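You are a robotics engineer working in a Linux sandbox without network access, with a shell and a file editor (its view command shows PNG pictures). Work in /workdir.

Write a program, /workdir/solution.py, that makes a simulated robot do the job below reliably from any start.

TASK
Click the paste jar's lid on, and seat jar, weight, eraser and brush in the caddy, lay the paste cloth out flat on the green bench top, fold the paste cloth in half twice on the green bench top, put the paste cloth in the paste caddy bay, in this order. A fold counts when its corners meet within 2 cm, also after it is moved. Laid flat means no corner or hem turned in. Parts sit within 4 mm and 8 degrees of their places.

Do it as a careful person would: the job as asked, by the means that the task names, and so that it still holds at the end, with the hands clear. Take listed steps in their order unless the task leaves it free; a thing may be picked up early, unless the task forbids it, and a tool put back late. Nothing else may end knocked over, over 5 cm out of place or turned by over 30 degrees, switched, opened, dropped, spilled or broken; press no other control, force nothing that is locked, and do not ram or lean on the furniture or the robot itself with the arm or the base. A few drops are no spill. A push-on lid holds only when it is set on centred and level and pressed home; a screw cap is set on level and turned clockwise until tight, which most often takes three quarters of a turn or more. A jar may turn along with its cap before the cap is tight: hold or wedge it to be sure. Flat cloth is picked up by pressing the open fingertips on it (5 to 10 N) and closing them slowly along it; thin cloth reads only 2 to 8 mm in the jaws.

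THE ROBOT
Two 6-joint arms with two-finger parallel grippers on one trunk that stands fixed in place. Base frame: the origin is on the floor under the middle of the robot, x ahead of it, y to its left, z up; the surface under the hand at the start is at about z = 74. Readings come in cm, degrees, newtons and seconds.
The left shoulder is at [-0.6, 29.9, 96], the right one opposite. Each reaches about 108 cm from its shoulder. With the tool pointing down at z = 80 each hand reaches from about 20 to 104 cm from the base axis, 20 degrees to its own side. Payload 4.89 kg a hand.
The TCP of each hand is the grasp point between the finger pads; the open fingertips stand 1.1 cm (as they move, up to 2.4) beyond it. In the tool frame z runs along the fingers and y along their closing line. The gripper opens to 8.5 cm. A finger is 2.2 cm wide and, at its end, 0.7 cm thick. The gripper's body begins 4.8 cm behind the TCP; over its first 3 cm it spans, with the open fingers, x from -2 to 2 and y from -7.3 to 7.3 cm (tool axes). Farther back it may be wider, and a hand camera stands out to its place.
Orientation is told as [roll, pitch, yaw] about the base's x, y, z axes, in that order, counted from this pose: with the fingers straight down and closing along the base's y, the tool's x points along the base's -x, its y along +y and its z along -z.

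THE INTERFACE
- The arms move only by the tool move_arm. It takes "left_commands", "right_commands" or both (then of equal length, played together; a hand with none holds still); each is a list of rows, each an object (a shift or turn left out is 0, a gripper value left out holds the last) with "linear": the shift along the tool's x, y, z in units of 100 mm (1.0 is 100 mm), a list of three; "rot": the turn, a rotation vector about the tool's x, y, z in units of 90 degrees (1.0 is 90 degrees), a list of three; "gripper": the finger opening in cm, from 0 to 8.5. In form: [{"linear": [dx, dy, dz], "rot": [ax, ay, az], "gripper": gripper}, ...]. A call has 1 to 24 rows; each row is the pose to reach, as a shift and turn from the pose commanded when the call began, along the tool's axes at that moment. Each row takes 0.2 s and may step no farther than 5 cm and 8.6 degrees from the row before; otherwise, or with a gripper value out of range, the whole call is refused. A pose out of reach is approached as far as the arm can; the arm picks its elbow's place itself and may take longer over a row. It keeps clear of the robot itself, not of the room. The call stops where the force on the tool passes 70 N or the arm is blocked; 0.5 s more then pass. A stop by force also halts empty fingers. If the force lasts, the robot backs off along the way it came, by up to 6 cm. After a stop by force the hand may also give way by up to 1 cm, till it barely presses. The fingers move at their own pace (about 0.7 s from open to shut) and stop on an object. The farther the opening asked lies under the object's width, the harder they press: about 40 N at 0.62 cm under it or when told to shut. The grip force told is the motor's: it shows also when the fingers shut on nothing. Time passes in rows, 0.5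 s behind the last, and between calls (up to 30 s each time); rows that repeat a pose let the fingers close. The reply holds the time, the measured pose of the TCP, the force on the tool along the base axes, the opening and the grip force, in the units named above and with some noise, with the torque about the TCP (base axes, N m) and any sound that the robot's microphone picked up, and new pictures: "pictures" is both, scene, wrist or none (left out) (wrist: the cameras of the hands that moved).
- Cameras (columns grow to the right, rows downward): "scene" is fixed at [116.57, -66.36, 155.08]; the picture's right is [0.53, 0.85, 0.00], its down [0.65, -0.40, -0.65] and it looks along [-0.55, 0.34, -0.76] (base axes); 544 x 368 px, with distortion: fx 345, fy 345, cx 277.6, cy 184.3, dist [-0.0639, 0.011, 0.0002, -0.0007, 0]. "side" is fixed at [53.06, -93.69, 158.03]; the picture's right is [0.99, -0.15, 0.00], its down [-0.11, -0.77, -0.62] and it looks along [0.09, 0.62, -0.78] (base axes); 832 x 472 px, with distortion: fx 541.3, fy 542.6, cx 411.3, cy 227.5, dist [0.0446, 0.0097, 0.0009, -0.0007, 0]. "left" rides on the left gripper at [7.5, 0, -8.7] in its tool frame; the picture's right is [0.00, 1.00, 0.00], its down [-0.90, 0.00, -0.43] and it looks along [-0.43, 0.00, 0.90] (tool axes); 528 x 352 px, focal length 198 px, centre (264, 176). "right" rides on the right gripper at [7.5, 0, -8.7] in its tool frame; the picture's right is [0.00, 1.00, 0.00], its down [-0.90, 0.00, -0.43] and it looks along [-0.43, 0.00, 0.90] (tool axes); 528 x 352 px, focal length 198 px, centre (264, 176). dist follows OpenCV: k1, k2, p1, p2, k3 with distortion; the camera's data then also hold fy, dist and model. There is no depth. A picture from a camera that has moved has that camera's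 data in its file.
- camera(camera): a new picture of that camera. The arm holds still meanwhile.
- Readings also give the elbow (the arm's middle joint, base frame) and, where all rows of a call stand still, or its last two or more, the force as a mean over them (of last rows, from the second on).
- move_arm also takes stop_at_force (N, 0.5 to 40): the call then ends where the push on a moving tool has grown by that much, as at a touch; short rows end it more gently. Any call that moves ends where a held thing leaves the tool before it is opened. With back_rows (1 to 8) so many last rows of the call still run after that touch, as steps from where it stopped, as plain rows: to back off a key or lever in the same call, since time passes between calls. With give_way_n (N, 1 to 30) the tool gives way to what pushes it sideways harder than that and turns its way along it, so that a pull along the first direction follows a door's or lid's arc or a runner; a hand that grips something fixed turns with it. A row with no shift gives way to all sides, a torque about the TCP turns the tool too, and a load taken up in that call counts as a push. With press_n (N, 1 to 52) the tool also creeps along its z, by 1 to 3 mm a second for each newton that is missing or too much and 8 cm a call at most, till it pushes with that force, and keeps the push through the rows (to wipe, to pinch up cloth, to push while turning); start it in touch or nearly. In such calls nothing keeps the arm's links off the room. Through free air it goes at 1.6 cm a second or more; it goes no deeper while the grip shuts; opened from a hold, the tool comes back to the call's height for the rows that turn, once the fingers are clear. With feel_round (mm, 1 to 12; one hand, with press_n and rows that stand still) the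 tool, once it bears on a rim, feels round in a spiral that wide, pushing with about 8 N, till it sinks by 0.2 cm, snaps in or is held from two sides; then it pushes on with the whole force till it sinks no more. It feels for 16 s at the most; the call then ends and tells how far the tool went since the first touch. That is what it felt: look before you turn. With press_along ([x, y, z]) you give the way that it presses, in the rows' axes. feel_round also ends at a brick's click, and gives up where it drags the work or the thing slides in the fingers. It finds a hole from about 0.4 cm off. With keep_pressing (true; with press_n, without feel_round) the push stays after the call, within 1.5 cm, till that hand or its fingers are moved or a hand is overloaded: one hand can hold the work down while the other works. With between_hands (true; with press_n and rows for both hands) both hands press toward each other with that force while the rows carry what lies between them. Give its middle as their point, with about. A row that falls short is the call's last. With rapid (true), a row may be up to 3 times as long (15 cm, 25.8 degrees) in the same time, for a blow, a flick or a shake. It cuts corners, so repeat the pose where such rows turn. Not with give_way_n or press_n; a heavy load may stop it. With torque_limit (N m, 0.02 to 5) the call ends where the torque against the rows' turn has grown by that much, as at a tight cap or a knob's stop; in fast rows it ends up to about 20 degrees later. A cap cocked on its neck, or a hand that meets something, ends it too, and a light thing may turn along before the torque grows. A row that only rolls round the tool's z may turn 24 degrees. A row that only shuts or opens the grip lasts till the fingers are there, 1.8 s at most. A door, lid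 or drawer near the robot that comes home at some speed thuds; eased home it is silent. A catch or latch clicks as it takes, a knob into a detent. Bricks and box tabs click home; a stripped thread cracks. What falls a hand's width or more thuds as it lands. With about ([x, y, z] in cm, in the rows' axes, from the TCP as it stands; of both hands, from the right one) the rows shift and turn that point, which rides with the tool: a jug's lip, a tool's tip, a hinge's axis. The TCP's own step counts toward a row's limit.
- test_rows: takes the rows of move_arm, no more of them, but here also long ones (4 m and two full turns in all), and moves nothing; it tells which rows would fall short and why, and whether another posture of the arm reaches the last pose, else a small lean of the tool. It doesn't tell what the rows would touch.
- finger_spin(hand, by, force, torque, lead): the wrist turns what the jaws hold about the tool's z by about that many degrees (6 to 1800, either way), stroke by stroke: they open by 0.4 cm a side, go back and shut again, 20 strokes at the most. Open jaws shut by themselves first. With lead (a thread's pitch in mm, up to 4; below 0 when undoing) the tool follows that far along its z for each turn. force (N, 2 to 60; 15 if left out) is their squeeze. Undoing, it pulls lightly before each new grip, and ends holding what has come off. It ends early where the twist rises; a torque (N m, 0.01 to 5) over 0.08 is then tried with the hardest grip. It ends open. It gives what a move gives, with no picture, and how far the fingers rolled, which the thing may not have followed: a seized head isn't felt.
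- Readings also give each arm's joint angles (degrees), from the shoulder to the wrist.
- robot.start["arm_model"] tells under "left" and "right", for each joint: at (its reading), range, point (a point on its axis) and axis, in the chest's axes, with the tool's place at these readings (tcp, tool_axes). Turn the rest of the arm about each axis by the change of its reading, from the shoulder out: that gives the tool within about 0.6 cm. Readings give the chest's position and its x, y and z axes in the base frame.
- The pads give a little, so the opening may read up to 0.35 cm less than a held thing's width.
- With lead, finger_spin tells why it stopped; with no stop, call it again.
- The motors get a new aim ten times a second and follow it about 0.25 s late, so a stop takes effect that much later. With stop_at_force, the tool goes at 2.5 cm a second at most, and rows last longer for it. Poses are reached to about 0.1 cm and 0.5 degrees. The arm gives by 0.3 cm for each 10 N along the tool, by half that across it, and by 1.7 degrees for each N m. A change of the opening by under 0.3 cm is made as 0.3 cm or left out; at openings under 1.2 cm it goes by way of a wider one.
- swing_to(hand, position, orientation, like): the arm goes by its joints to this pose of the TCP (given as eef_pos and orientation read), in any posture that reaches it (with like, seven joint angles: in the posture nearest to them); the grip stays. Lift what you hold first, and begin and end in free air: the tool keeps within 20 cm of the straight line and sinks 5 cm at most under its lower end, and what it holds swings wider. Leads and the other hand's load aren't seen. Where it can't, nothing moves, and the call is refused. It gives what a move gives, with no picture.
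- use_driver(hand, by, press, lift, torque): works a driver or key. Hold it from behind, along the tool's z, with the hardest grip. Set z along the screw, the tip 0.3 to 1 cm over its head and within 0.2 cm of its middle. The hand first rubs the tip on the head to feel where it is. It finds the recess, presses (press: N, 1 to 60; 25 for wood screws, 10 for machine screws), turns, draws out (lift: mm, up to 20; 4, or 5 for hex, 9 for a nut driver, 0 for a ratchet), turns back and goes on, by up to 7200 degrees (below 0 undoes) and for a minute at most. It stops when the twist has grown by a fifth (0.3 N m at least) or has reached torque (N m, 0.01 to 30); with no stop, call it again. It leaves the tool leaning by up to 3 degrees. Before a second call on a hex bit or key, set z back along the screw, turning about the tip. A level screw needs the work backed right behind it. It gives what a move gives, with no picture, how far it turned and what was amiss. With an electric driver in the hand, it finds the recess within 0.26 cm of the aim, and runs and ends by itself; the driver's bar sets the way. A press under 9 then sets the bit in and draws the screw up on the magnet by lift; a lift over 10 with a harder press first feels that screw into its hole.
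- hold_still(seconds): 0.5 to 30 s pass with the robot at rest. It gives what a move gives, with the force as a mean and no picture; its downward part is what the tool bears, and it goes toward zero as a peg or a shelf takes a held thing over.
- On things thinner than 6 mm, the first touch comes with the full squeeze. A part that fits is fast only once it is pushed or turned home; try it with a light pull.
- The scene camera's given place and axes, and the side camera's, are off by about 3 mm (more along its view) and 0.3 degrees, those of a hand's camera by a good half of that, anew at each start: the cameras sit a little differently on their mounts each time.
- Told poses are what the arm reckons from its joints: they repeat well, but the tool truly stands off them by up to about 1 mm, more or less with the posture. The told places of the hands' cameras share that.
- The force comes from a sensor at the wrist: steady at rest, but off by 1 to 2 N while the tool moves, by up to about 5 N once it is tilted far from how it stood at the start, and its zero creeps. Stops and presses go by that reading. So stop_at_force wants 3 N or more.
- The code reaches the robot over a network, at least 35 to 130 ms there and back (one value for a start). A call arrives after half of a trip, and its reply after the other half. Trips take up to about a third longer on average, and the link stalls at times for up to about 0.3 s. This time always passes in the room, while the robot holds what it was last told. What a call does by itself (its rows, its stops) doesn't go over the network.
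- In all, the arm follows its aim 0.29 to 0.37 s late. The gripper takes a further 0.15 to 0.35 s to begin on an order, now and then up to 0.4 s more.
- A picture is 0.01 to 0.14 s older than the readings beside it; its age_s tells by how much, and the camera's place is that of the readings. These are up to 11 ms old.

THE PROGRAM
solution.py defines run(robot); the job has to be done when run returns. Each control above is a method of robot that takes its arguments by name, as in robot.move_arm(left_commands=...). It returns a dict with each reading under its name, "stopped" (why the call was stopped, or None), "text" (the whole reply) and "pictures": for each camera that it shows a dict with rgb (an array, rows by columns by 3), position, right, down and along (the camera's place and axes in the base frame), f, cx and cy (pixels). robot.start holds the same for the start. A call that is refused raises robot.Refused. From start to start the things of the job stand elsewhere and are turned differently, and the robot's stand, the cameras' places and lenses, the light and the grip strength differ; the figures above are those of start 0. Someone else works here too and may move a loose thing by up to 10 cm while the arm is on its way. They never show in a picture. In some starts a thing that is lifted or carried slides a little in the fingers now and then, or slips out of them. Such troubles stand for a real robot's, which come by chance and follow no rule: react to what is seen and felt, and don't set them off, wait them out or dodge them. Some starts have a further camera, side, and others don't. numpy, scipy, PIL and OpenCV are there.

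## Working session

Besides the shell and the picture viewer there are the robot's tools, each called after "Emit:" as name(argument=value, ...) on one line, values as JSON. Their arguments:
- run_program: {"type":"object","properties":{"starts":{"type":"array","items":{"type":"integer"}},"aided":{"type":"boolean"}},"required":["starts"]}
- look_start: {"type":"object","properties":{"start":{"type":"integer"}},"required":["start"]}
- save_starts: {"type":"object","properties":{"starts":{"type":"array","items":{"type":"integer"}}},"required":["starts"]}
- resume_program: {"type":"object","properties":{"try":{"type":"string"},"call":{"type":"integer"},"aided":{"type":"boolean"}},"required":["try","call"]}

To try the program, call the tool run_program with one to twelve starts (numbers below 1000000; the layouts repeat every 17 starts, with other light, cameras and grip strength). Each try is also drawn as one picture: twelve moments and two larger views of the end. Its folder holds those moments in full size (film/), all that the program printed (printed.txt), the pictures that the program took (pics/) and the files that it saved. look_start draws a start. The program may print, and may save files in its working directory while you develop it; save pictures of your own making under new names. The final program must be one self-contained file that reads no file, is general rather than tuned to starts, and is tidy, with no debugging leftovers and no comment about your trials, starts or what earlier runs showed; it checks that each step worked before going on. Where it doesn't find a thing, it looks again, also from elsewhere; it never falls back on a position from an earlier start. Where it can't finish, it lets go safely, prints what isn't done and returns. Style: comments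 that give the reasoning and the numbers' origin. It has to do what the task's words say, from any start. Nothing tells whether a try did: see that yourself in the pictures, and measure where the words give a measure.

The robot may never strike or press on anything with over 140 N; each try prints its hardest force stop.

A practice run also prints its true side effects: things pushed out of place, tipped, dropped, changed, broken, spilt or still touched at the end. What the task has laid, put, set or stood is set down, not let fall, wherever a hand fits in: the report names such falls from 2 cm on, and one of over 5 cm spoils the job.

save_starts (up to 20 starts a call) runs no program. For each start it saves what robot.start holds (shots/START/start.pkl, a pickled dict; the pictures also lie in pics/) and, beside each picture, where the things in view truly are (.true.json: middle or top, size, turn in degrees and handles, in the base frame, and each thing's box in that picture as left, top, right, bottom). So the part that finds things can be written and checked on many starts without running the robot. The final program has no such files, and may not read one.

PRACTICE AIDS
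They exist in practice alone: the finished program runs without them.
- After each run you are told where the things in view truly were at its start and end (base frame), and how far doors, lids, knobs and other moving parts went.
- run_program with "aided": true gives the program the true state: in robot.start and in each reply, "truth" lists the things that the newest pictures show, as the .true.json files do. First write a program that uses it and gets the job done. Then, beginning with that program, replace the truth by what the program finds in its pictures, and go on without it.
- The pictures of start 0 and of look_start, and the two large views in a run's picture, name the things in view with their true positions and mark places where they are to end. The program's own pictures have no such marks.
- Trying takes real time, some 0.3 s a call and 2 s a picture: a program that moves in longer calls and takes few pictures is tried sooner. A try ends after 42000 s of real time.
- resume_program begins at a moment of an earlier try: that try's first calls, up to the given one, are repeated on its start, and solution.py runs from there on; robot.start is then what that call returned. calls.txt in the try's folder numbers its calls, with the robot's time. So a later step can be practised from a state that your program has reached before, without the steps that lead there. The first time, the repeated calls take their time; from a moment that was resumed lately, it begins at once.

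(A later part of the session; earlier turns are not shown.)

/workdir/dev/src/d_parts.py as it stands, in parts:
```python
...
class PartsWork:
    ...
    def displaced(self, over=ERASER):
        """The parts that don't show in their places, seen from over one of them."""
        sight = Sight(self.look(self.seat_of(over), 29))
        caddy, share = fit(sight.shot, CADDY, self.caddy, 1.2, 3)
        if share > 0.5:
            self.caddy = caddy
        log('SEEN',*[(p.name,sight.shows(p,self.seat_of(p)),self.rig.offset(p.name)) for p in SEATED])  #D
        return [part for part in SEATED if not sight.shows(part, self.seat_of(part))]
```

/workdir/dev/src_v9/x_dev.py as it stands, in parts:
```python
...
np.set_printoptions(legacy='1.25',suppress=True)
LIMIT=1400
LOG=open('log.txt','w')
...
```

Emit:
resume_program(try="038_start470", call=86, aided=true)

```text
start 470: the program ran to its end; ended at 230 s after 68 calls; force stops 0; side effects: none; picture: runs/039_start470/film.png
truly, at the start (base frame, cm): paste jar middle [78.1, 46.5, 76.4], turned 8.0 degrees; brass weight middle [77.4, 13.6, 76.1], turned -84.0 degrees; eraser middle [78.0, 54.3, 75.4], turned 62.0 degrees; paste brush middle [72.6, 29.0, 74.6], turned 178.0 degrees; jar lid middle [79.2, 28.6, 74.6], turned -168.0 degrees; paste cloth middle [97.9, 9.7, 75.9], its own corners [[92.8, 16.7, 74.5], [91.2, 1.0, 74.5], [97.6, 1.7, 77.3], [104.6, 14.0, 74.1]], 37% lying open; green bench top top [103.0, -4.0, 74.0], turned -90.0 degrees; paste caddy bay top [95.0, 45.1, 74.8], turned -90.0 degrees; second right window handle middle [68.6, 72.8, 117.7], turned to 0.0 degrees (shut 0.0, open 90.0)
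truly, at the end (base frame, cm): paste jar middle [101.5, 31.0, 77.2], turned -44.0 degrees; brass weight middle [87.6, 31.2, 76.9], turned 22.0 degrees; eraser middle [78.0, 54.3, 75.4], turned 62.0 degrees; paste brush middle [72.6, 29.0, 74.6], turned 178.0 degrees; jar lid middle [101.5, 31.0, 79.5], turned 143.0 degrees; paste cloth middle [97.9, 9.7, 75.9], its own corners [[92.8, 16.7, 74.5], [91.2, 1.0, 74.5], [97.6, 1.7, 77.3], [104.6, 14.0, 74.1]], 37% lying open; green bench top top [103.0, -4.0, 74.0], turned -90.0 degrees; paste caddy bay top [94.9, 45.1, 74.8], turned -91.0 degrees; paste caddy middle [94.9, 40.0, 75.7], turned -91.0 degrees; drip tray middle [93.7, 11.2, 74.9], turned -90.0 degrees; letter k block middle [94.7, -7.2, 76.0], turned -90.0 degrees; letter o block middle [99.5, -7.2, 76.0], turned -90.0 degrees
truly, parts that move: second right window handle turns from 0 (shut) to 90 (open) degrees: 0 at the start, 0 to 0 on the way, 0 at the end
```

```bash
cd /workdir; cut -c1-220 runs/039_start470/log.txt
```

```text
saw caddy q0.81 [0.07 0.01] 0.3
cam left [-0.18  0.01 -0.06 -0.01  0.05  0.06]
frame [-0.01 -0.5 ] 0.08 [-57.  -4.] [-57. -88.]
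SEEN ('jar', False, '[ 0.05 -0.01] z74.8 tilt0') ('weight', False, '[-0.69 -0.47] z74.0 tilt85') ('eraser', False, '[-16.79  22.87] z74.0 tilt0') ('brush', False, '[-22.02   2.61] z74.0 tilt0')
fetch [ 24.  -14.7] t 155.0 left [ 24.  -14.6  78.4] 60 [-0. -0.] F [-0.1, 0.0, 0.4] w 4.41
postures [0.49, 0.66] [ -9.58 -18.03] z73.3 tilt93
took weight 3.99 hold 210 -15 0
stand_up t 197.2 left [  6.  -36.   76.6] 0 [60.  0.] F [-0.1, -0.4, -2.6] w 3.99
postures [0.94, 0.69] [-16.92 -21.76] z74.0 tilt0
saw weight q0.93 [ 0.01 -0.06] 
took weight 3.95 hold 345 0 -352
saw caddy q0.94 [ 0.04 -0.01] 0.3
  down 0.04 [-0.9  1.   2.3] [0.1  0.04] z74.8 tilt1
SET weight [ 0.1  -0.06] z74.8 tilt0
SEEN ('jar', True, '[ 0.05 -0.01] z74.8 tilt0') ('weight', True, '[ 0.1  -0.06] z74.8 tilt0') ('eraser', False, '[-16.79  22.87] z74.0 tilt0') ('brush', False, '[-22.02   2.61] z74.0 tilt0')
left ['eraser', 'brush']
END 229.9 calls 68 real 279
```

View /workdir/runs/039_start470/film.png

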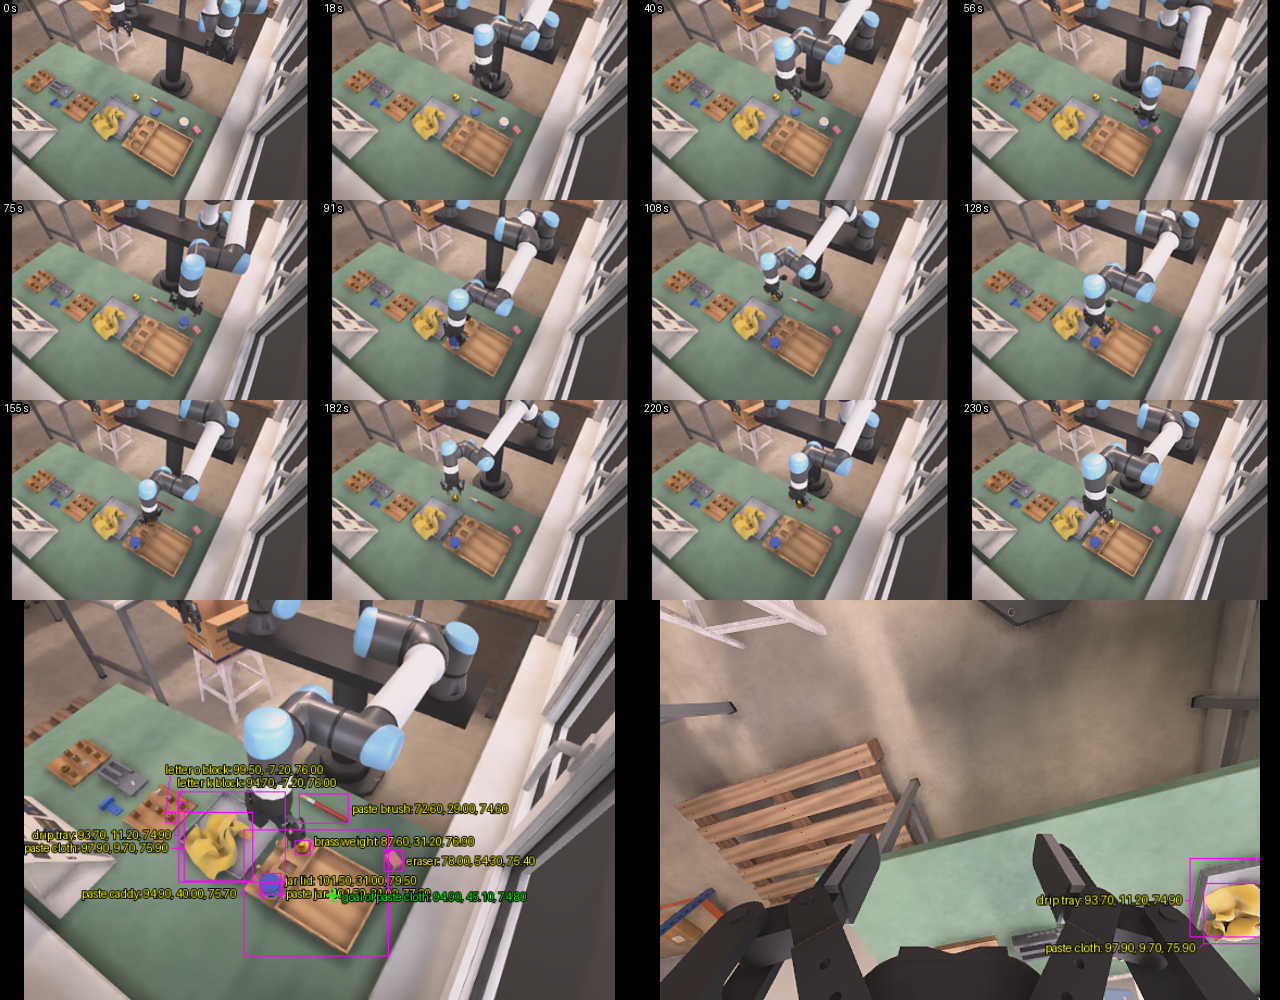

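```bash
cd /workdir && sed -i 's/sight = Sight(self.look(self.seat_of(over), 29))/sight = Sight(self.look(self.seat_of(over), 30))/' dev/src/d_parts.py && sed -n 1,300p dev/src/e_cloth.py
```

```text
# ---------------------------------------------------------------- the cloth

SIDE = 25.0         # the cloth's edge, measured
OVERHANG = 1.8      # enough for the pads; from about 2.2 cm on a hem droops
PATIENCE = 3000     # seconds after which the cloth is given up: five times what the job needs
MARGIN = 1.5        # from a corner to the middle of the 2.2 cm wide finger
TUG = 0.15          # how far, on balance, the fingers take a hem along as they are drawn out
THICKER_THAN = {1: 0.215, 2: 0.305, 3: 0.35}    # in the jaws, one to four layers read 0.16, 0.24, 0.32, 0.4
ROLLS = {"right": 90, "left": -90}      # these put each hand's camera on its outer side


def straight_side(outline, outward, within=30, rounded=0.7):
    """The ends, anticlockwise, of the longest straight side that faces about this bearing. Its
    corners may be rounded off by so much."""
    def rim(facing, depth=0.7):
        out = outline @ unit(facing)
        return outline[out > out.max() - depth]

    facing = max(np.arange(outward - within, outward + within + 0.1),
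                 key=lambda a: len(rim(a)) - np.std(rim(a) @ unit(a)))
    out, along = turned(rim(facing), -facing).T
    ends = np.percentile(rim(facing, rounded) @ unit(facing + 90), [0, 100])
    return turned(np.stack([np.polyval(np.polyfit(along, out, 1), ends), ends], -1), facing)


def length(side):
    return norm(side[1] - side[0])


def centre_of(outline):
    moments = cv2.moments(np.float32(outline))
    return np.array([moments["m10"], moments["m01"]]) / moments["m00"]


def best_side(outline):
    """The side to hang a cloth from: a long one, as it is likely to be a hem, but none longer than
    a hem can be. One of the full length is best, as nothing can be turned in at its ends. A
    quarter turn to bring it to the front counts as much as 2 cm less length."""
    def merit(side):
        long, turn = length(side), wrap(bearing(side[1] - side[0]) + 90)
        return min(long, SIDE - 1) + 2 * (long > SIDE - 0.7) - 15 * (long > SIDE + 2) - abs(turn) / 45

    return max((straight_side(outline, facing, 22) for facing in range(0, 360, 45)), key=merit)


def lacking(outline):
    """How far the outline stays, at the worst, inside the flat cloth's square that fits it best."""
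    points = np.float32(outline)
    centre, _, angle = cv2.minAreaRect(points)
    corners = [centre + turned([SIDE / 2, SIDE / 2], angle + a) for a in range(0, 360, 90)]
    rim = [a + s * (b - a) for a, b in zip(corners, np.roll(corners, 1, 0)) for s in np.arange(0, 1, 0.1)]
    return -min(cv2.pointPolygonTest(points, tuple(p), True) for p in rim)


def extent(outline):
    """The shorter and the longer side of the smallest oblong around an outline."""
    return np.sort(cv2.minAreaRect(np.float32(outline))[1])


def at_edge(y, aim):
    """Where the fingertips go to take an overhang at y: the pads' nearer corner just short of
    the bench, their middle at the cloth's height."""
    return at([-1.1 * abs(unit(aim)[1]), y + unit(aim)[1]], BENCH + 0.3)


class ClothWork:
    """Flattening, folding and stowing. A hem is slid out over the bench's front edge and taken
    with one finger under it and one on top: unlike a pinch, that leaves no ridge and keeps the
    layers as they lie."""

    def __init__(self, rig, hand, caddy):
        self.rig, self.caddy = rig, caddy
        self.hand = hand                # for all that needs only one
        self.y = caddy[1] - 20.7 - 2 - SIDE / 2     # the work's middle: the spread cloth clears the caddy by 2 cm
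        self.tray = self.tray_home = None
        self.place = np.array([caddy[0], self.y])   # where the cloth is expected
        self.aims, self.tips = {}, {}   # of the hands that hold a hem, as they took it
        self.widest = self.idle = 0     # the share of the cloth that came open, and the tries since

    # -- seeing

    def outline(self, around, distance=36, height=0.2, boxed=False):
        """The cloth's outline, from a picture taken over it and mapped at the height of its rim.
        It is sought along the bench if it isn't where it is expected."""
        self.rig.park(OTHER[self.hand])
        for place in np.array([around, (14, -35), (32, -35), (14, -65), (14, -5), (32, -5)], float):
            for _ in range(3):
                shot = self.rig.look(self.hand, at(place, BENCH), distance, tool(0))
                plan = Plan(shot, (max(-6, place[0] - 24), place[1] - 30), place + [20, 30], BENCH + height)
                mask = cloth_mask(plan, boxed)
                if mask.sum() < 50 * plan.scale ** 2:
                    break
                outline = plan.outline(mask)
                middle = (outline.min(0) + outline.max(0)) / 2
                if norm(middle - place) < 6:
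                    return outline
                place = middle.clip((5, -80), (45, 5))
        raise Trouble("the cloth was not found")

    def lower_corner(self, hand):
        """The corner of the lying half as seen past the fingers that hold the other half, and
        whether it is clear of their slanting outline in the picture. Blur takes 0.15 cm off it."""
        outward = np.array([-1, 1 if hand == "left" else -1])
        expected = np.array([4.5, self.y + outward[1] * SIDE / 2])
        shot = self.rig.picture(hand)
        plan = Plan(shot, expected - [6, 7], expected + [8, 7], BENCH + 0.2)
        mask = cloth_mask(plan)
        if not mask.any():
            return expected * np.nan, False
        outline = plan.outline(mask)
        corner = outline[np.argmax(outline @ outward)] + 0.15 * outward
        column, row = project(shot, at(corner, BENCH + 0.2))
        return corner, row < 186 + 0.62 * abs(column - shot["cx"])

    # -- the tray

    def shift_tray(self, to_x, cloth):
        """Takes the tray by its front wall, as far from the cloth as can be, and slides it."""
        rig, hand = self.rig, self.hand
        spots = [self.tray[:2] + turned([-9.85, y], self.tray[3]) for y in (7.5, 0, -7.5)]
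        spot = max(spots, key=lambda spot: min(5, -cv2.pointPolygonTest(np.float32(cloth), tuple(spot), True)))
        shift = np.array([to_x - self.tray[0], 0, 0])
        ahead = np.maximum(shift, 0)    # the lean has to do for the far end of the way
        yaw = rig.facing(hand, spot, self.tray[3] + 90)
        point, axes = rig.level_jaws(hand, at(spot, BENCH + 2.6) + ahead, yaw, 2.5)
        rig.travel(hand, point - ahead, axes, 84, grip=2.5)
        rig.shift(hand, [0, 0, -1.7], step=1, stop_at_force=6)
        rig.grip(hand, 0)
        rig.st(hand,'tray')  #D
        if 0.1 < rig.width(hand) < 0.8:
            rig.shift(hand, shift, step=2)
        rig.grip(hand, 2.5)
        rig.rise(hand, 7)

    def measure_tray(self, near):
        for distance, yaw in ((36, 0), (30, 40), (30, -40)):
            shot = self.rig.look(self.hand, at(near, BENCH), distance, tool(yaw))
            pose, share = fit(shot, TRAY, np.array([*near[:2], BENCH, 0]), 8, 12, rows=1000)
            self.rig.err('tray',pose,share)  #D
            if share > 0.35:
                self.tray = pose
                return
        raise Trouble("the tray was not found")

    def move_tray(self, to_x, cloth):
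        for _ in range(4):
            if abs(self.tray[0] - to_x) < 1:
                return
            self.shift_tray(to_x, cloth)
            self.measure_tray([(self.tray[0] + to_x) / 2, self.tray[1]])
        raise Trouble("the tray does not move")

    def make_room(self):
        """The spread cloth needs 28.5 cm from the edge, so the tray is pushed back for the while."""
        self.rig.tag='tray'  #D
        cloth = self.outline(self.place, 36, 0.6, boxed=True)
        self.measure_tray(self.place if self.tray is None else self.tray)
        if self.tray_home is None:
            self.tray_home = self.tray
        self.move_tray(39.7, cloth)
        self.place = self.tray[:2]

    def return_tray(self):
        if self.tray_home is not None:
            self.rig.park(OTHER[self.hand])
            self.measure_tray(self.tray)
            self.move_tray(self.tray_home[0], self.caddy[None, :2])

    # -- opening the heap

    def pinches(self, outline):
        """Places and closing lines for a pinch, the best first: 4 cm in from what looks like a
        corner, else in the heap's middle. The jaws must not come down on or astride a wall."""
        walls = np.concatenate([placed(TRAY, self.tray), placed(BAY_WALL, self.caddy)])[:, :2]
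        corners = sorted(corners_of(outline), key=lambda corner: corner[0] + 0.02 * corner[1][0])
        options = [(point + 4 * unit(diagonal - 18), diagonal - 18) for _, point, diagonal in corners]
        options += [(centre_of(outline), line_of) for line_of in (90, 45, 0)]
        return [(place, line_of) for place, line_of in options if place[0] > 3 and self.pincher(place, line_of) and
                (np.abs(turned(walls - place, -line_of)) - [3.3, 1.2]).max(1).min() > 0]

    def pincher(self, place, line_of):
        """The hand, yaw and pose that suit a pinch best, if any can also do the drag after it."""
        rig, options = self.rig, []
        for hand in OTHER:
            for yaw in (line_of + 90, line_of - 90):
                pose = rig.level_jaws(hand, at(place, BENCH + 3), yaw, 5)
                hung = rig.reaching(hand, at([-7, self.y], 112), yaw - line_of - 40)
                rolls = abs(rig.roll(hand, *pose)), abs(rig.roll(hand, *hung))
                lean = norm(yaw_and_lean(pose[1])[1])
                if max(rolls) < 168 and rig.stretch(hand, *pose) < rig.SPAN:
                    options.append((lean + 0.03 * sum(rolls), (hand, yaw, pose)))
        return min(options, key=lambda option: option[0], default=(0, None))[1]

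    def pinch(self, hand, pose):
        """Presses the tips, 5 cm apart, on the cloth and shuts them. Tells whether they hold."""
        rig = self.rig
        rig.park(OTHER[hand])
        rig.travel(hand, *pose, 85, grip=5)
        rig.shift(hand, [0, 0, -3.5], step=1, stop_at_force=4)
        rig.press(hand, 8, 2, grip=0)
        rig.rise(hand, 3)
        rig.st(hand,'pinch')  #D
        if rig.width(hand) < 0.1:
            rig.grip(hand, 5)
            return False
        return True

    def drag(self, outline, choice):
        """Hangs the cloth from a corner, out beyond the edge, and draws it up over the edge, which
        combs it open. It hangs 40 degrees askew so that one hem after the other is drawn straight."""
        rig, pinches = self.rig, self.pinches(outline)
        if not pinches:
            raise Trouble("there is no place to pinch the cloth")
        place, line_of = pinches[choice % len(pinches)]
        hand, yaw, pose = self.pincher(place, line_of)
        if not self.pinch(hand, pose):
            return False
        askew, y = yaw - line_of - 40, self.y - 1
        rig.go(hand, rig.reaching(hand, at(place, 95), yaw), rig.reaching(hand, at(place - [6, 0], 112), yaw),
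               rig.reaching(hand, at([-7, y], 112), askew))
        over_edge = (-7, 5), (2, 4), (24, 3.8)
        rig.go(hand, *[rig.reaching(hand, at([x, y], BENCH + up), askew) for x, up in over_edge], step=3)
        rig.grip(hand, 3)
        rig.rise(hand, 5)
        return True

    # -- sliding

    def slide(self, place, line_of, to, turn=0):
        """Presses the open fingertips on the cloth, along a line through place, and leads it. The
        wrist gives way at first, so that both tips bear though the cloth is thicker under one. It
        follows their turn by 95 percent. In a wide turn it swings out over the edge, to keep its
        far corners off what stands behind."""
        rig, hand, turn = self.rig, self.hand, turn / 0.95
        via = (place + to) / 2
        via[0] -= np.clip(via[0] - 5.5, 0, 7 * unit(turn)[1] ** 4)
        yaw = rig.facing(hand, place, line_of + 90 + turn / 2) - turn / 2
        rig.travel(hand, at(place, BENCH + 4), tool(yaw), BENCH + 9, grip=8.5)
        rig.shift(hand, [0, 0, -3.8], step=1, stop_at_force=3.5)
        rig.press(hand, 14, 8, give_way_n=1)
        point, axes = rig.pose(hand)
        log('  level',(point-at(place,BENCH)).round(2),yaw_and_lean(axes)[1].round(1),'turn',round(turn))  #D
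        rig.go(hand, (point + at(via - place, 0), spin(turn / 2) @ axes),
               (point + at(to - place, 0), spin(turn) @ axes), step=1.2, turn=4, press_n=6)
        with suppress(Trouble):     # the robot may take the lifting off for the loss of a held thing
            rig.rise(hand, 3)
        rig.rise(hand, BENCH + 7.3 - rig.pose(hand)[0][2])

    def bring_out(self, outline, side, y, askew=0, rough=False, overhang=OVERHANG):
        """Slides a side out over the edge, and returns the outline and the side as they then lie.
        Turned askew, only one end stands out. A drooping hem looks shorter from above than it is,
        so the last slide always starts from on the bench, where the hem can be measured. A limp
        hem droops every time and a rough side never lies true, so less will do at a second go."""
        whole = length(side)
        for slides in range(7):
            middle, along = side.mean(0), bearing(side[1] - side[0])
            turn = wrap(askew - 90 - along)
            ready = side[:, 0].min() > 0.2 and abs(turn) < 20
            # The fingers press a little this side of the centre: cloth buckles where it is pushed.
            lever = np.maximum(0.8 * turned(centre_of(outline) - middle, -along), [-99, 4])
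            target = [(-overhang if ready else 1.5) + length(side) / 2 * abs(unit(askew)[1]), y]
            to, part = target + turned(lever, along + turn), np.clip(turn, -100, 100)
            self.slide(middle + turned(lever, along), along, to, part)
            self.rig.tag='out'  #D
            outline = self.outline(to, 28 if askew else 36)
            side = straight_side(outline, along - 90 + part, 20, 2)
            self.rig.cl('out %s %s'%(ready,side.round(1).tolist()))  #D
            if length(side) < 0.7 * whole:
                break
            ends = side[:, 0] if askew == 0 else side[:, 0].min()
            off, out = np.abs(ends + overhang).max(), outline[outline[:, 0] < -1, 1]
            if ready and (off < 0.7 or slides > 2 and (off < 1.05 or rough and out.size and np.ptp(out) > 16)):
                return outline, side
        raise Trouble("the cloth does not slide as it should")

    # -- holding a hem

    def ahead(self):
        """The way in to a hem. Both hands take the same, so that the arms come no nearer."""
        return unit(np.mean(list(self.aims.values())))

    def bite(self, ys, rolls):
        """Shuts each hand on the overhang at its y. Empty jaws read 0."""
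        rig, paths = self.rig, {}
        self.tips = {hand: at_edge(y, self.aims[hand]) for hand, y in ys.items()}
        for hand, tip in self.tips.items():
            point, axes = slanted(tip, self.aims[hand], rolls[hand])
            paths[hand] = [(point - at(4 * self.ahead(), 0), axes), (point, axes)]
            rig.travel(hand, point + at(-4 * self.ahead(), 10), axes, BENCH + 12, grip=6)
        rig.move(paths, step=2)
        rig.grip(ys, 0)
        log('bite',[(h[0],self.aims[h],rig.load(h)[0].round().tolist(),rig.width(h)) for h in ys])  #D
        if min(rig.width(hand) for hand in ys) < 0.1:
            self.let_go(6)
            raise Trouble("the hem was missed")

    def let_go(self, opening=1.6):
        """Opens, and draws the lower finger out from under the cloth."""
        rig = self.rig
        rig.grip(self.aims, opening)
```

```bash
cd /workdir && sed -n 301,560p dev/src/e_cloth.py
```

```text
        rig.move({hand: [(rig.pose(hand)[0] + at(-back * self.ahead(), up), None) for back, up in ((3.5, 0.3), (4, 6))]
                  for hand in self.aims}, step=1.5)

    def held_at(self, x, height, y=None, turn=0):
        """The poses that bring the middle between the two hands' fingertips to x, y and height."""
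        middle = np.mean(list(self.tips.values()), 0)[:2]
        to = np.array([x, middle[1] if y is None else y])
        return {hand: slanted(at(to + turned(tip[:2] - middle, turn), BENCH + height), self.aims[hand], ROLLS[hand])
                for hand, tip in self.tips.items()}

    def paths(self, profile, **place):
        return {hand: [self.held_at(x, height, **place)[hand] for x, height in profile] for hand in OTHER}

    def take_hem(self, outline, side, rough=False):
        """Takes a side by both ends. Where a shoulder stands close, the hands point askew to keep
        the wrists off the robot and off each other: the least aims that do, with a margin if any
        is to be had, are used."""
        rig = self.rig
        outline, side = self.bring_out(outline, side, self.y, rough=rough)
        out = outline[outline[:, 0] < -0.7, 1]
        ys = {"right": out.min() + MARGIN, "left": out.max() - MARGIN}
        for margin, right in itertools.product((1.5, 0.7, 0), sorted(range(-55, 20, 5), key=abs)):
            for left in (0.5 * right, right, right - 10):
                self.aims = {"right": right, "left": left}
                self.tips = {"right": at_edge(ys["right"] + margin / 3, right),
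                             "left": at_edge(ys["left"] - margin / 3, left)}
                way = [(-6, 12), (-8, 3), (-3.5, -margin), (0, -margin), (10, 10), (-5, 26), (-5, 15)]
                if rig.gap(self.held_at(0, 0)) > 12.5 and rig.stretch("right", *self.held_at(-5, 10)["right"]) > 15:
                    if all(rig.can(self.paths(way, y=side[:, 1].mean() + aside)) for aside in (0, margin)):
                        self.bite(ys, ROLLS)
                        return side
                    log('  aims',margin,self.aims,rig.why[:160])  #D
        raise Trouble("the two hands cannot get at the hem")

    def take_corner(self, hand, roll, outline, side, y, askew, layers):
        """Takes all the layers at the one end of a side that stands out when it lies askew. If the
        jaws read too little, a layer lies further in, and the corner is brought further out. The
        innermost of four is then held well enough by the others."""
        for overhang, least in ((OVERHANG, layers), (OVERHANG + 0.8, min(layers, 3))):
            outline, side = self.bring_out(outline, side, y, askew, overhang=overhang)
            self.rig.report('OVER %s'%side.round(1).tolist())  #D
            self.aims = {hand: bearing(side[0] - side[1]) - 90}
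            self.rig.park(OTHER[hand])
            self.bite({hand: side[0, 1] - MARGIN if askew > 0 else side[1, 1] + MARGIN}, {hand: roll})
            if self.rig.width(hand) > THICKER_THAN[least - 1]:
                return side
            self.let_go(6)
        raise Trouble("a layer stays out of the fingers")

    # -- the steps

    def farthest(self, height):
        """How far in the two hands can take the hem at this height, up to 25 cm."""
        rig = self.rig
        return max(x for x in np.arange(25, -5, -0.5)
                   if all(rig.stretch(hand, *pose) < rig.SPAN for hand, pose in self.held_at(x, height).items()))

    def relay(self, outline, side, trail):
        """Hangs the cloth from one side and lays it anew, combed up over the edge or else trailed
        down a shallow ramp toward the robot, on which the lower hem grazes the bench instead of
        rolling under. The ramp starts just over the hanging length of 23.2 cm, and so is only for
        a single layer: a cloth that hangs shorter would end on the floor."""
        rig = self.rig
        self.take_hem(outline, side, rough=True)
        if trail and max(rig.width(hand) for hand in OTHER) < THICKER_THAN[1]:
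            far = self.farthest(25)
            log('far',far)  #D
            rig.move(self.paths([(1, 4), (9, 16), (far, 26)]), step=4)
            ramp = (far, 23.7), (far - 6, 21), (far - 10, 18.3), (far - 17, 11), (min(1, far - 22), 4), (-4, 1)
            rig.move(self.paths(ramp), step=1.7)
        else:
            far = min(24, self.farthest(3.5))
            log('comb',far)  #D
            rig.move(self.paths([(2, 8), (-2, 18), (-4.5, 27), (-4.5, 14), (3, 7), (far, 3.5)]), step=3)
        self.let_go()

    def pull_in(self, outline, flat):
        """Draws the cloth from the edge onto the bench, as far as the room allows, and squares
        it if it is flat. It is led by its far part, as it buckles where it is pushed."""
        centre = centre_of(outline)
        askew = wrap(cv2.minAreaRect(np.float32(outline))[2], 90) if flat else 0
        inward, along = turned(outline - centre, -askew).T
        band = along[np.abs(inward - inward.max() + 4.5) < 1]
        lead = np.array([max(inward.max() - 4.5, 2 - centre[0]), (band.min() + band.max()) / 2])
        self.slide(centre + turned(lead, askew), 90 + askew, lead + [28.3 - inward.max(), self.y], -askew)

    def flatten(self):
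        """Opens the cloth until its outline is the full square, well inside the bench top, and
        returns that outline. It is hung from its best side and laid anew as long as that opens it
        further. Trailing opens wide folds, combing a tucked corner, and they take turns where
        nothing is gained. With over a quarter hidden it may hang short, and is only combed. A heap,
        or a cloth that stays doubled, is dragged over the edge."""
        misses = pulls = 0
        while self.rig.last["time"] < PATIENCE:
            self.rig.tag='laid'  #D
            boxed = self.place[0] > 24
            outline = self.outline(self.place, 36, 0.6 if boxed else 0.2, boxed)
            self.place, side = centre_of(outline), best_side(outline)
            area = cv2.contourArea(np.float32(outline)) / SIDE ** 2
            self.rig.cl('LAID area %.2f lack %.1f side %.1f idle %d'%(area,lacking(outline),length(side),self.idle))  #D
            if area > self.widest + 0.04:
                self.widest, self.idle = area, 0
            # A corner that curls in by 1.2 cm leaves the outline 0.5 cm short. Where laying anew
            # changes nothing, more of that is put down to the picture.
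            flat, inside = lacking(outline) < 0.45 + 0.15 * self.idle, outline[:, 0].min() > 1.1
            if flat and inside:
                self.widest = self.idle = 0
                return outline
            if pulls and not inside and (flat or outline[:, 0].max() < 27):
                pulls -= 1
                self.pull_in(outline, flat)
            elif self.place[0] > 24 or length(side) < 17 or self.idle >= (2 if area < 0.65 else 4):
                self.widest = self.idle = pulls = 0
                if not self.drag(outline, misses // 2):
                    misses, self.idle, self.widest = misses + 1, 4, 1
                    continue
            else:
                self.idle, pulls = self.idle + 1, 3
                self.relay(outline, side, 0.72 < area < 1 and self.idle % 2)
            self.place, misses = np.array([13, self.y]), 0
        raise Trouble("the cloth does not come flat")

    def lay_half(self):
        """Lifts the held cloth clear, lets it hang before the edge and draws half of it up onto
        the bench. Returns the middle and the turn of the hem that then lies there. It hung
        square to the hands, so a turn of over 3 degrees would be the picture's error."""
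        rig, stops = self.rig, ((10, 5.3), (7.5, 4.2), (5.5, 3.4))
        for _ in range(3):
            rig.move(self.paths([(2, 8), (-2, 17), (-4.5, 26), (-4.5, 19)]), step=3.5)
            rig.move(self.paths([(7, 18), (16, 14), (17.5, 10.5), (13, 7)]), step=1.7)
            hem = None
            for stop in stops:
                rig.move(self.paths([stop]), step=1.7)
                rig.tag='half'  #D
                (left, left_clear), (right, right_clear) = self.lower_corner("left"), self.lower_corner("right")
                rig.cl('half %s %s %s %s'%(left.round(1),left_clear,right.round(1),right_clear))  #D
                if abs(norm(left - right) - SIDE - 0.4) < 1 and abs(left[0] - right[0]) < 2.5:
                    hem = (left + right) / 2, np.clip(bearing(left - right) - 90, -3, 3)
                    if left_clear and right_clear:
                        break
            if hem:
                return hem
        raise Trouble("the lower half does not lie straight")

    def fold_under(self, outline):
        """The first fold: the held hem comes back over the lower one, so that the cloth needn't
        turn over in the fingers."""
        rig = self.rig
        hem = self.take_hem(outline, best_side(outline))
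        in_hand = np.mean(list(self.tips.values()), 0)[:2] - hem.mean(0)
        slope = wrap(bearing(hem[0] - hem[1]) - 90)
        middle, turn = self.lay_half()
        x, y = middle + in_hand + TUG * self.ahead()
        rig.move(self.paths([(x + 1.5, 2.6), (x, 1.7)], y=y, turn=turn - slope), step=1)
        rig.note('down')  #D
        self.let_go()
        rig.tag='fold1'  #D
        outline = self.outline([10, self.y], 30, 0.8)
        rig.cl('FOLD1 %s'%extent(outline).round(1))  #D
        if np.any(np.abs(extent(outline) - [SIDE / 2 + 0.6, SIDE + 1]) > [1, 1.3]):
            raise Trouble("the first fold is out of true")
        return outline

    def rolling(self, left, right):
        """A hand's way from the strip's right end over to its left. It rolls by half a turn, ahead
        of the cloth, and bows 1.2 cm inward: so the lower layer is dragged along the least. It still
        gives way by 1.2 cm along the strip and 0.55 cm inward, so the hand ends that much farther."""
        along = (left - right) / norm(left - right)
        aim = bearing(along) - 90
        start = at_edge(right[1] + MARGIN, aim)[:2]
        end = start + (2 * ((left + right) / 2 - start) @ along + 1.2) * along + 0.55 * unit(aim)
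        arc = ((0, 0.3, 0, -90), (0.03, 3, 0, -80), (0.25, 7.5, 0.8, -20), (0.5, 9.5, 1.2, 50),
               (0.7, 7.5, 0.9, 90), (0.87, 4.3, 0, 100), (1, 2.1, 0, 90))
        return aim, [slanted(at(start + share * (end - start) + inward * unit(aim), BENCH + height), aim, roll)
                     for share, height, inward, roll in arc]

    def roller(self, askew):
        """The hand that can do the second fold, and the y at which it can."""
        for y in np.arange(self.y, -5, 4):
            right = np.array([-OVERHANG, y - SIDE / 2])
            aim, way = self.rolling(right + SIDE * unit(90 + askew), right)
            back = way[0][0] - at(6 * unit(aim), 0) - [0, 3, 0]
            for hand in sorted(OTHER, key=lambda hand: abs(self.rig.heading(hand, *way[3]))):
                self.rig.park(OTHER[hand])
                if self.rig.can({hand: [(back + [0, 0, 10], way[0][1]), (back, way[0][1]), *way]}):
                    return hand, y
                log('  strip',hand,y,self.rig.why[:200])  #D
        raise Trouble("neither hand can do the second fold")

    def fold_over(self, outline):
        """The second fold: the two right corners are taken and rolled over onto the left ones.
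        The strip lies 15 degrees askew, so that only they overhang."""
        rig, askew = self.rig, -15
        hand, y = self.roller(askew)
        side = self.take_corner(hand, -90, outline, straight_side(outline, 180, rounded=2), y, askew, 2)
        rig.go(hand, *self.rolling(*side)[1][1:], step=1.4)
        rig.cam(hand,'arcend'); rig.cl('arcend')  #D
        self.let_go()
        rig.tag='fold2'  #D
        outline = self.outline([9, y + 6], 26, 0.8)
        rig.report('FOLD2 %s'%extent(outline).round(1))  #D
        if extent(outline)[1] > SIDE / 2 + 2.3:
            raise Trouble("the second fold is out of true")
        return outline

    def stow(self, outline):
        """The packet is taken where its four corners lie, so that they cannot part. It hangs 16 cm
        long by its diagonal, and is trailed into the bay along that. The bay's floor is 0.8 cm
        up, and at a slant of 45 degrees the finger's links still clear its wall."""
        rig, bay = self.rig, self.caddy[:2]
        hand, side = rig.nearer(bay), straight_side(outline, 170, 35, 2)
        self.take_corner(hand, ROLLS[hand], outline, side, side[:, 1].mean(), 15, 4)

        def way(origin, along, aim, steps):
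            poses = [slanted(at(origin + far * unit(along), BENCH + height), aim, ROLLS[hand], slant)
                     for far, height, slant in steps]
            return [rig.within_reach(hand, *pose, 1) for pose in poses]

        aim = self.aims[hand]
        ramp = way(bay + [-4.6, 4.4], -30, 0, [(14.5, 20, 40), (14.5, 16.8, 40), (10.5, 14.7, 40), (8, 12.9, 40),
                                               (3.3, 8, 42), (0.6, 3.6, 45), (0, 2.5, 45)])
        rig.go(hand, *way(self.tips[hand][:2], aim, aim, [(1, 4, 55), (5, 12, 45), (10, 20, 40)]), step=2)
        rig.go(hand, ramp[0], step=3.5)
        rig.go(hand, *ramp[1:], step=1.5)
        rig.grip(hand, 1.4)
        out = (1.5, 0.7), (3.2, 2.5), (4, 7)
        rig.go(hand, *[(rig.pose(hand)[0] + [-back, 0, up], None) for back, up in out], step=1.5)
        self.place = bay
        rig.tag='bay'  #D
        plan = Plan(rig.look(hand, at(bay, BENCH), 30), bay - [24, 14], bay + 14, BENCH + 1.8)
        mask = cloth_mask(plan, boxed=True)
        rig.report('BAY %s'%([extent(plan.outline(mask)).round(1),(plan.outline(mask).mean(0)-bay).round(1)] if mask.any() else None))  #D
        if not mask.any():
            raise Trouble("the cloth is not in the bay")
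        outline = plan.outline(mask)
        if np.abs(outline.mean(0) - bay).max() > 4 or extent(outline)[1] > SIDE / 2 + 4:
            raise Trouble("the cloth does not lie folded in the bay")

    def put_down(self):
        """Lays whatever is still held on the bench, and takes both hands away."""
        rig = self.rig
        holding = {hand: rig.pose(hand) for hand in OTHER if 0.1 < rig.width(hand) < 1.3}
        if holding:
            middle = np.mean([point for point, _ in holding.values()], 0)
            stops = [at(middle, max(middle[2], 90)), at([15, self.y], max(middle[2], 90)), at([8, self.y], BENCH + 7)]
            rig.move({hand: [rig.within_reach(hand, point + stop - middle, axes) for stop in stops]
                      for hand, (point, axes) in holding.items()}, step=3)
        rig.grip(OTHER, 3)
        for hand, apart in (("left", 3), ("right", -3)):
            point, axes = rig.pose(hand)
            if point[2] < 88:
                with suppress(Trouble):
                    rig.go(hand, rig.within_reach(hand, point + [0, apart, 8], axes))
        rig.park(OTHER[self.hand])

    def fold_and_stow(self):
        self.stow(self.fold_over(self.fold_under(self.flatten())))
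```

```bash
cd /workdir && sed -i 's/^LIMIT=1400/LIMIT=2000/' dev/src/x_dev.py && ./mk.sh && python3 dev/dry.py 0 10 2>&1 | tail -8 | cut -c1-200 && rm -rf dev/src_v11 && cp -r dev/src dev/src_v11; df -h /workdir | tail -1; ls dev/*.sh dev/sum* 2>/dev/null
```

```text
0 [-84.  -0.] [-25. -60.] time 440 calls 312 pics 66
   | bite [('r', -35, [0.0, 0.0, 0.0], 0.36), ('l', -35, [0.0, 0.0, 0.0], 0.36)] | comb 20.0 | bite [('r', -35, [0.0, 0.0, 0.0], 0.36), ('l', -35, [0.0, 0.0, 0.0], 0.36)] | comb 20.0 | bite [('r', -40
   out right short -14.8 [-4.0, -45.0, 87.0] 
   out left gap -7.7 [-6.0, -44.0, 86.0] ('w3', 'upper')
10 [-52.  -9.] [-52. -93.] time 435 calls 380 pics 66
   | bite [('r', 0, [0.0, 0.0, 0.0], 0.36), ('l', 0.0, [0.0, 0.0, 0.0], 0.36)] | comb 24 | bite [('r', 0, [0.0, 0.0, 0.0], 0.36), ('l', 0.0, [0.0, 0.0, 0.0], 0.36)] | comb 24 | bite [('r', 0, [0.0, 0.
/dev/vda        252G   12G   70G  15% /
dev/sum.sh
dev/sum.sh
```

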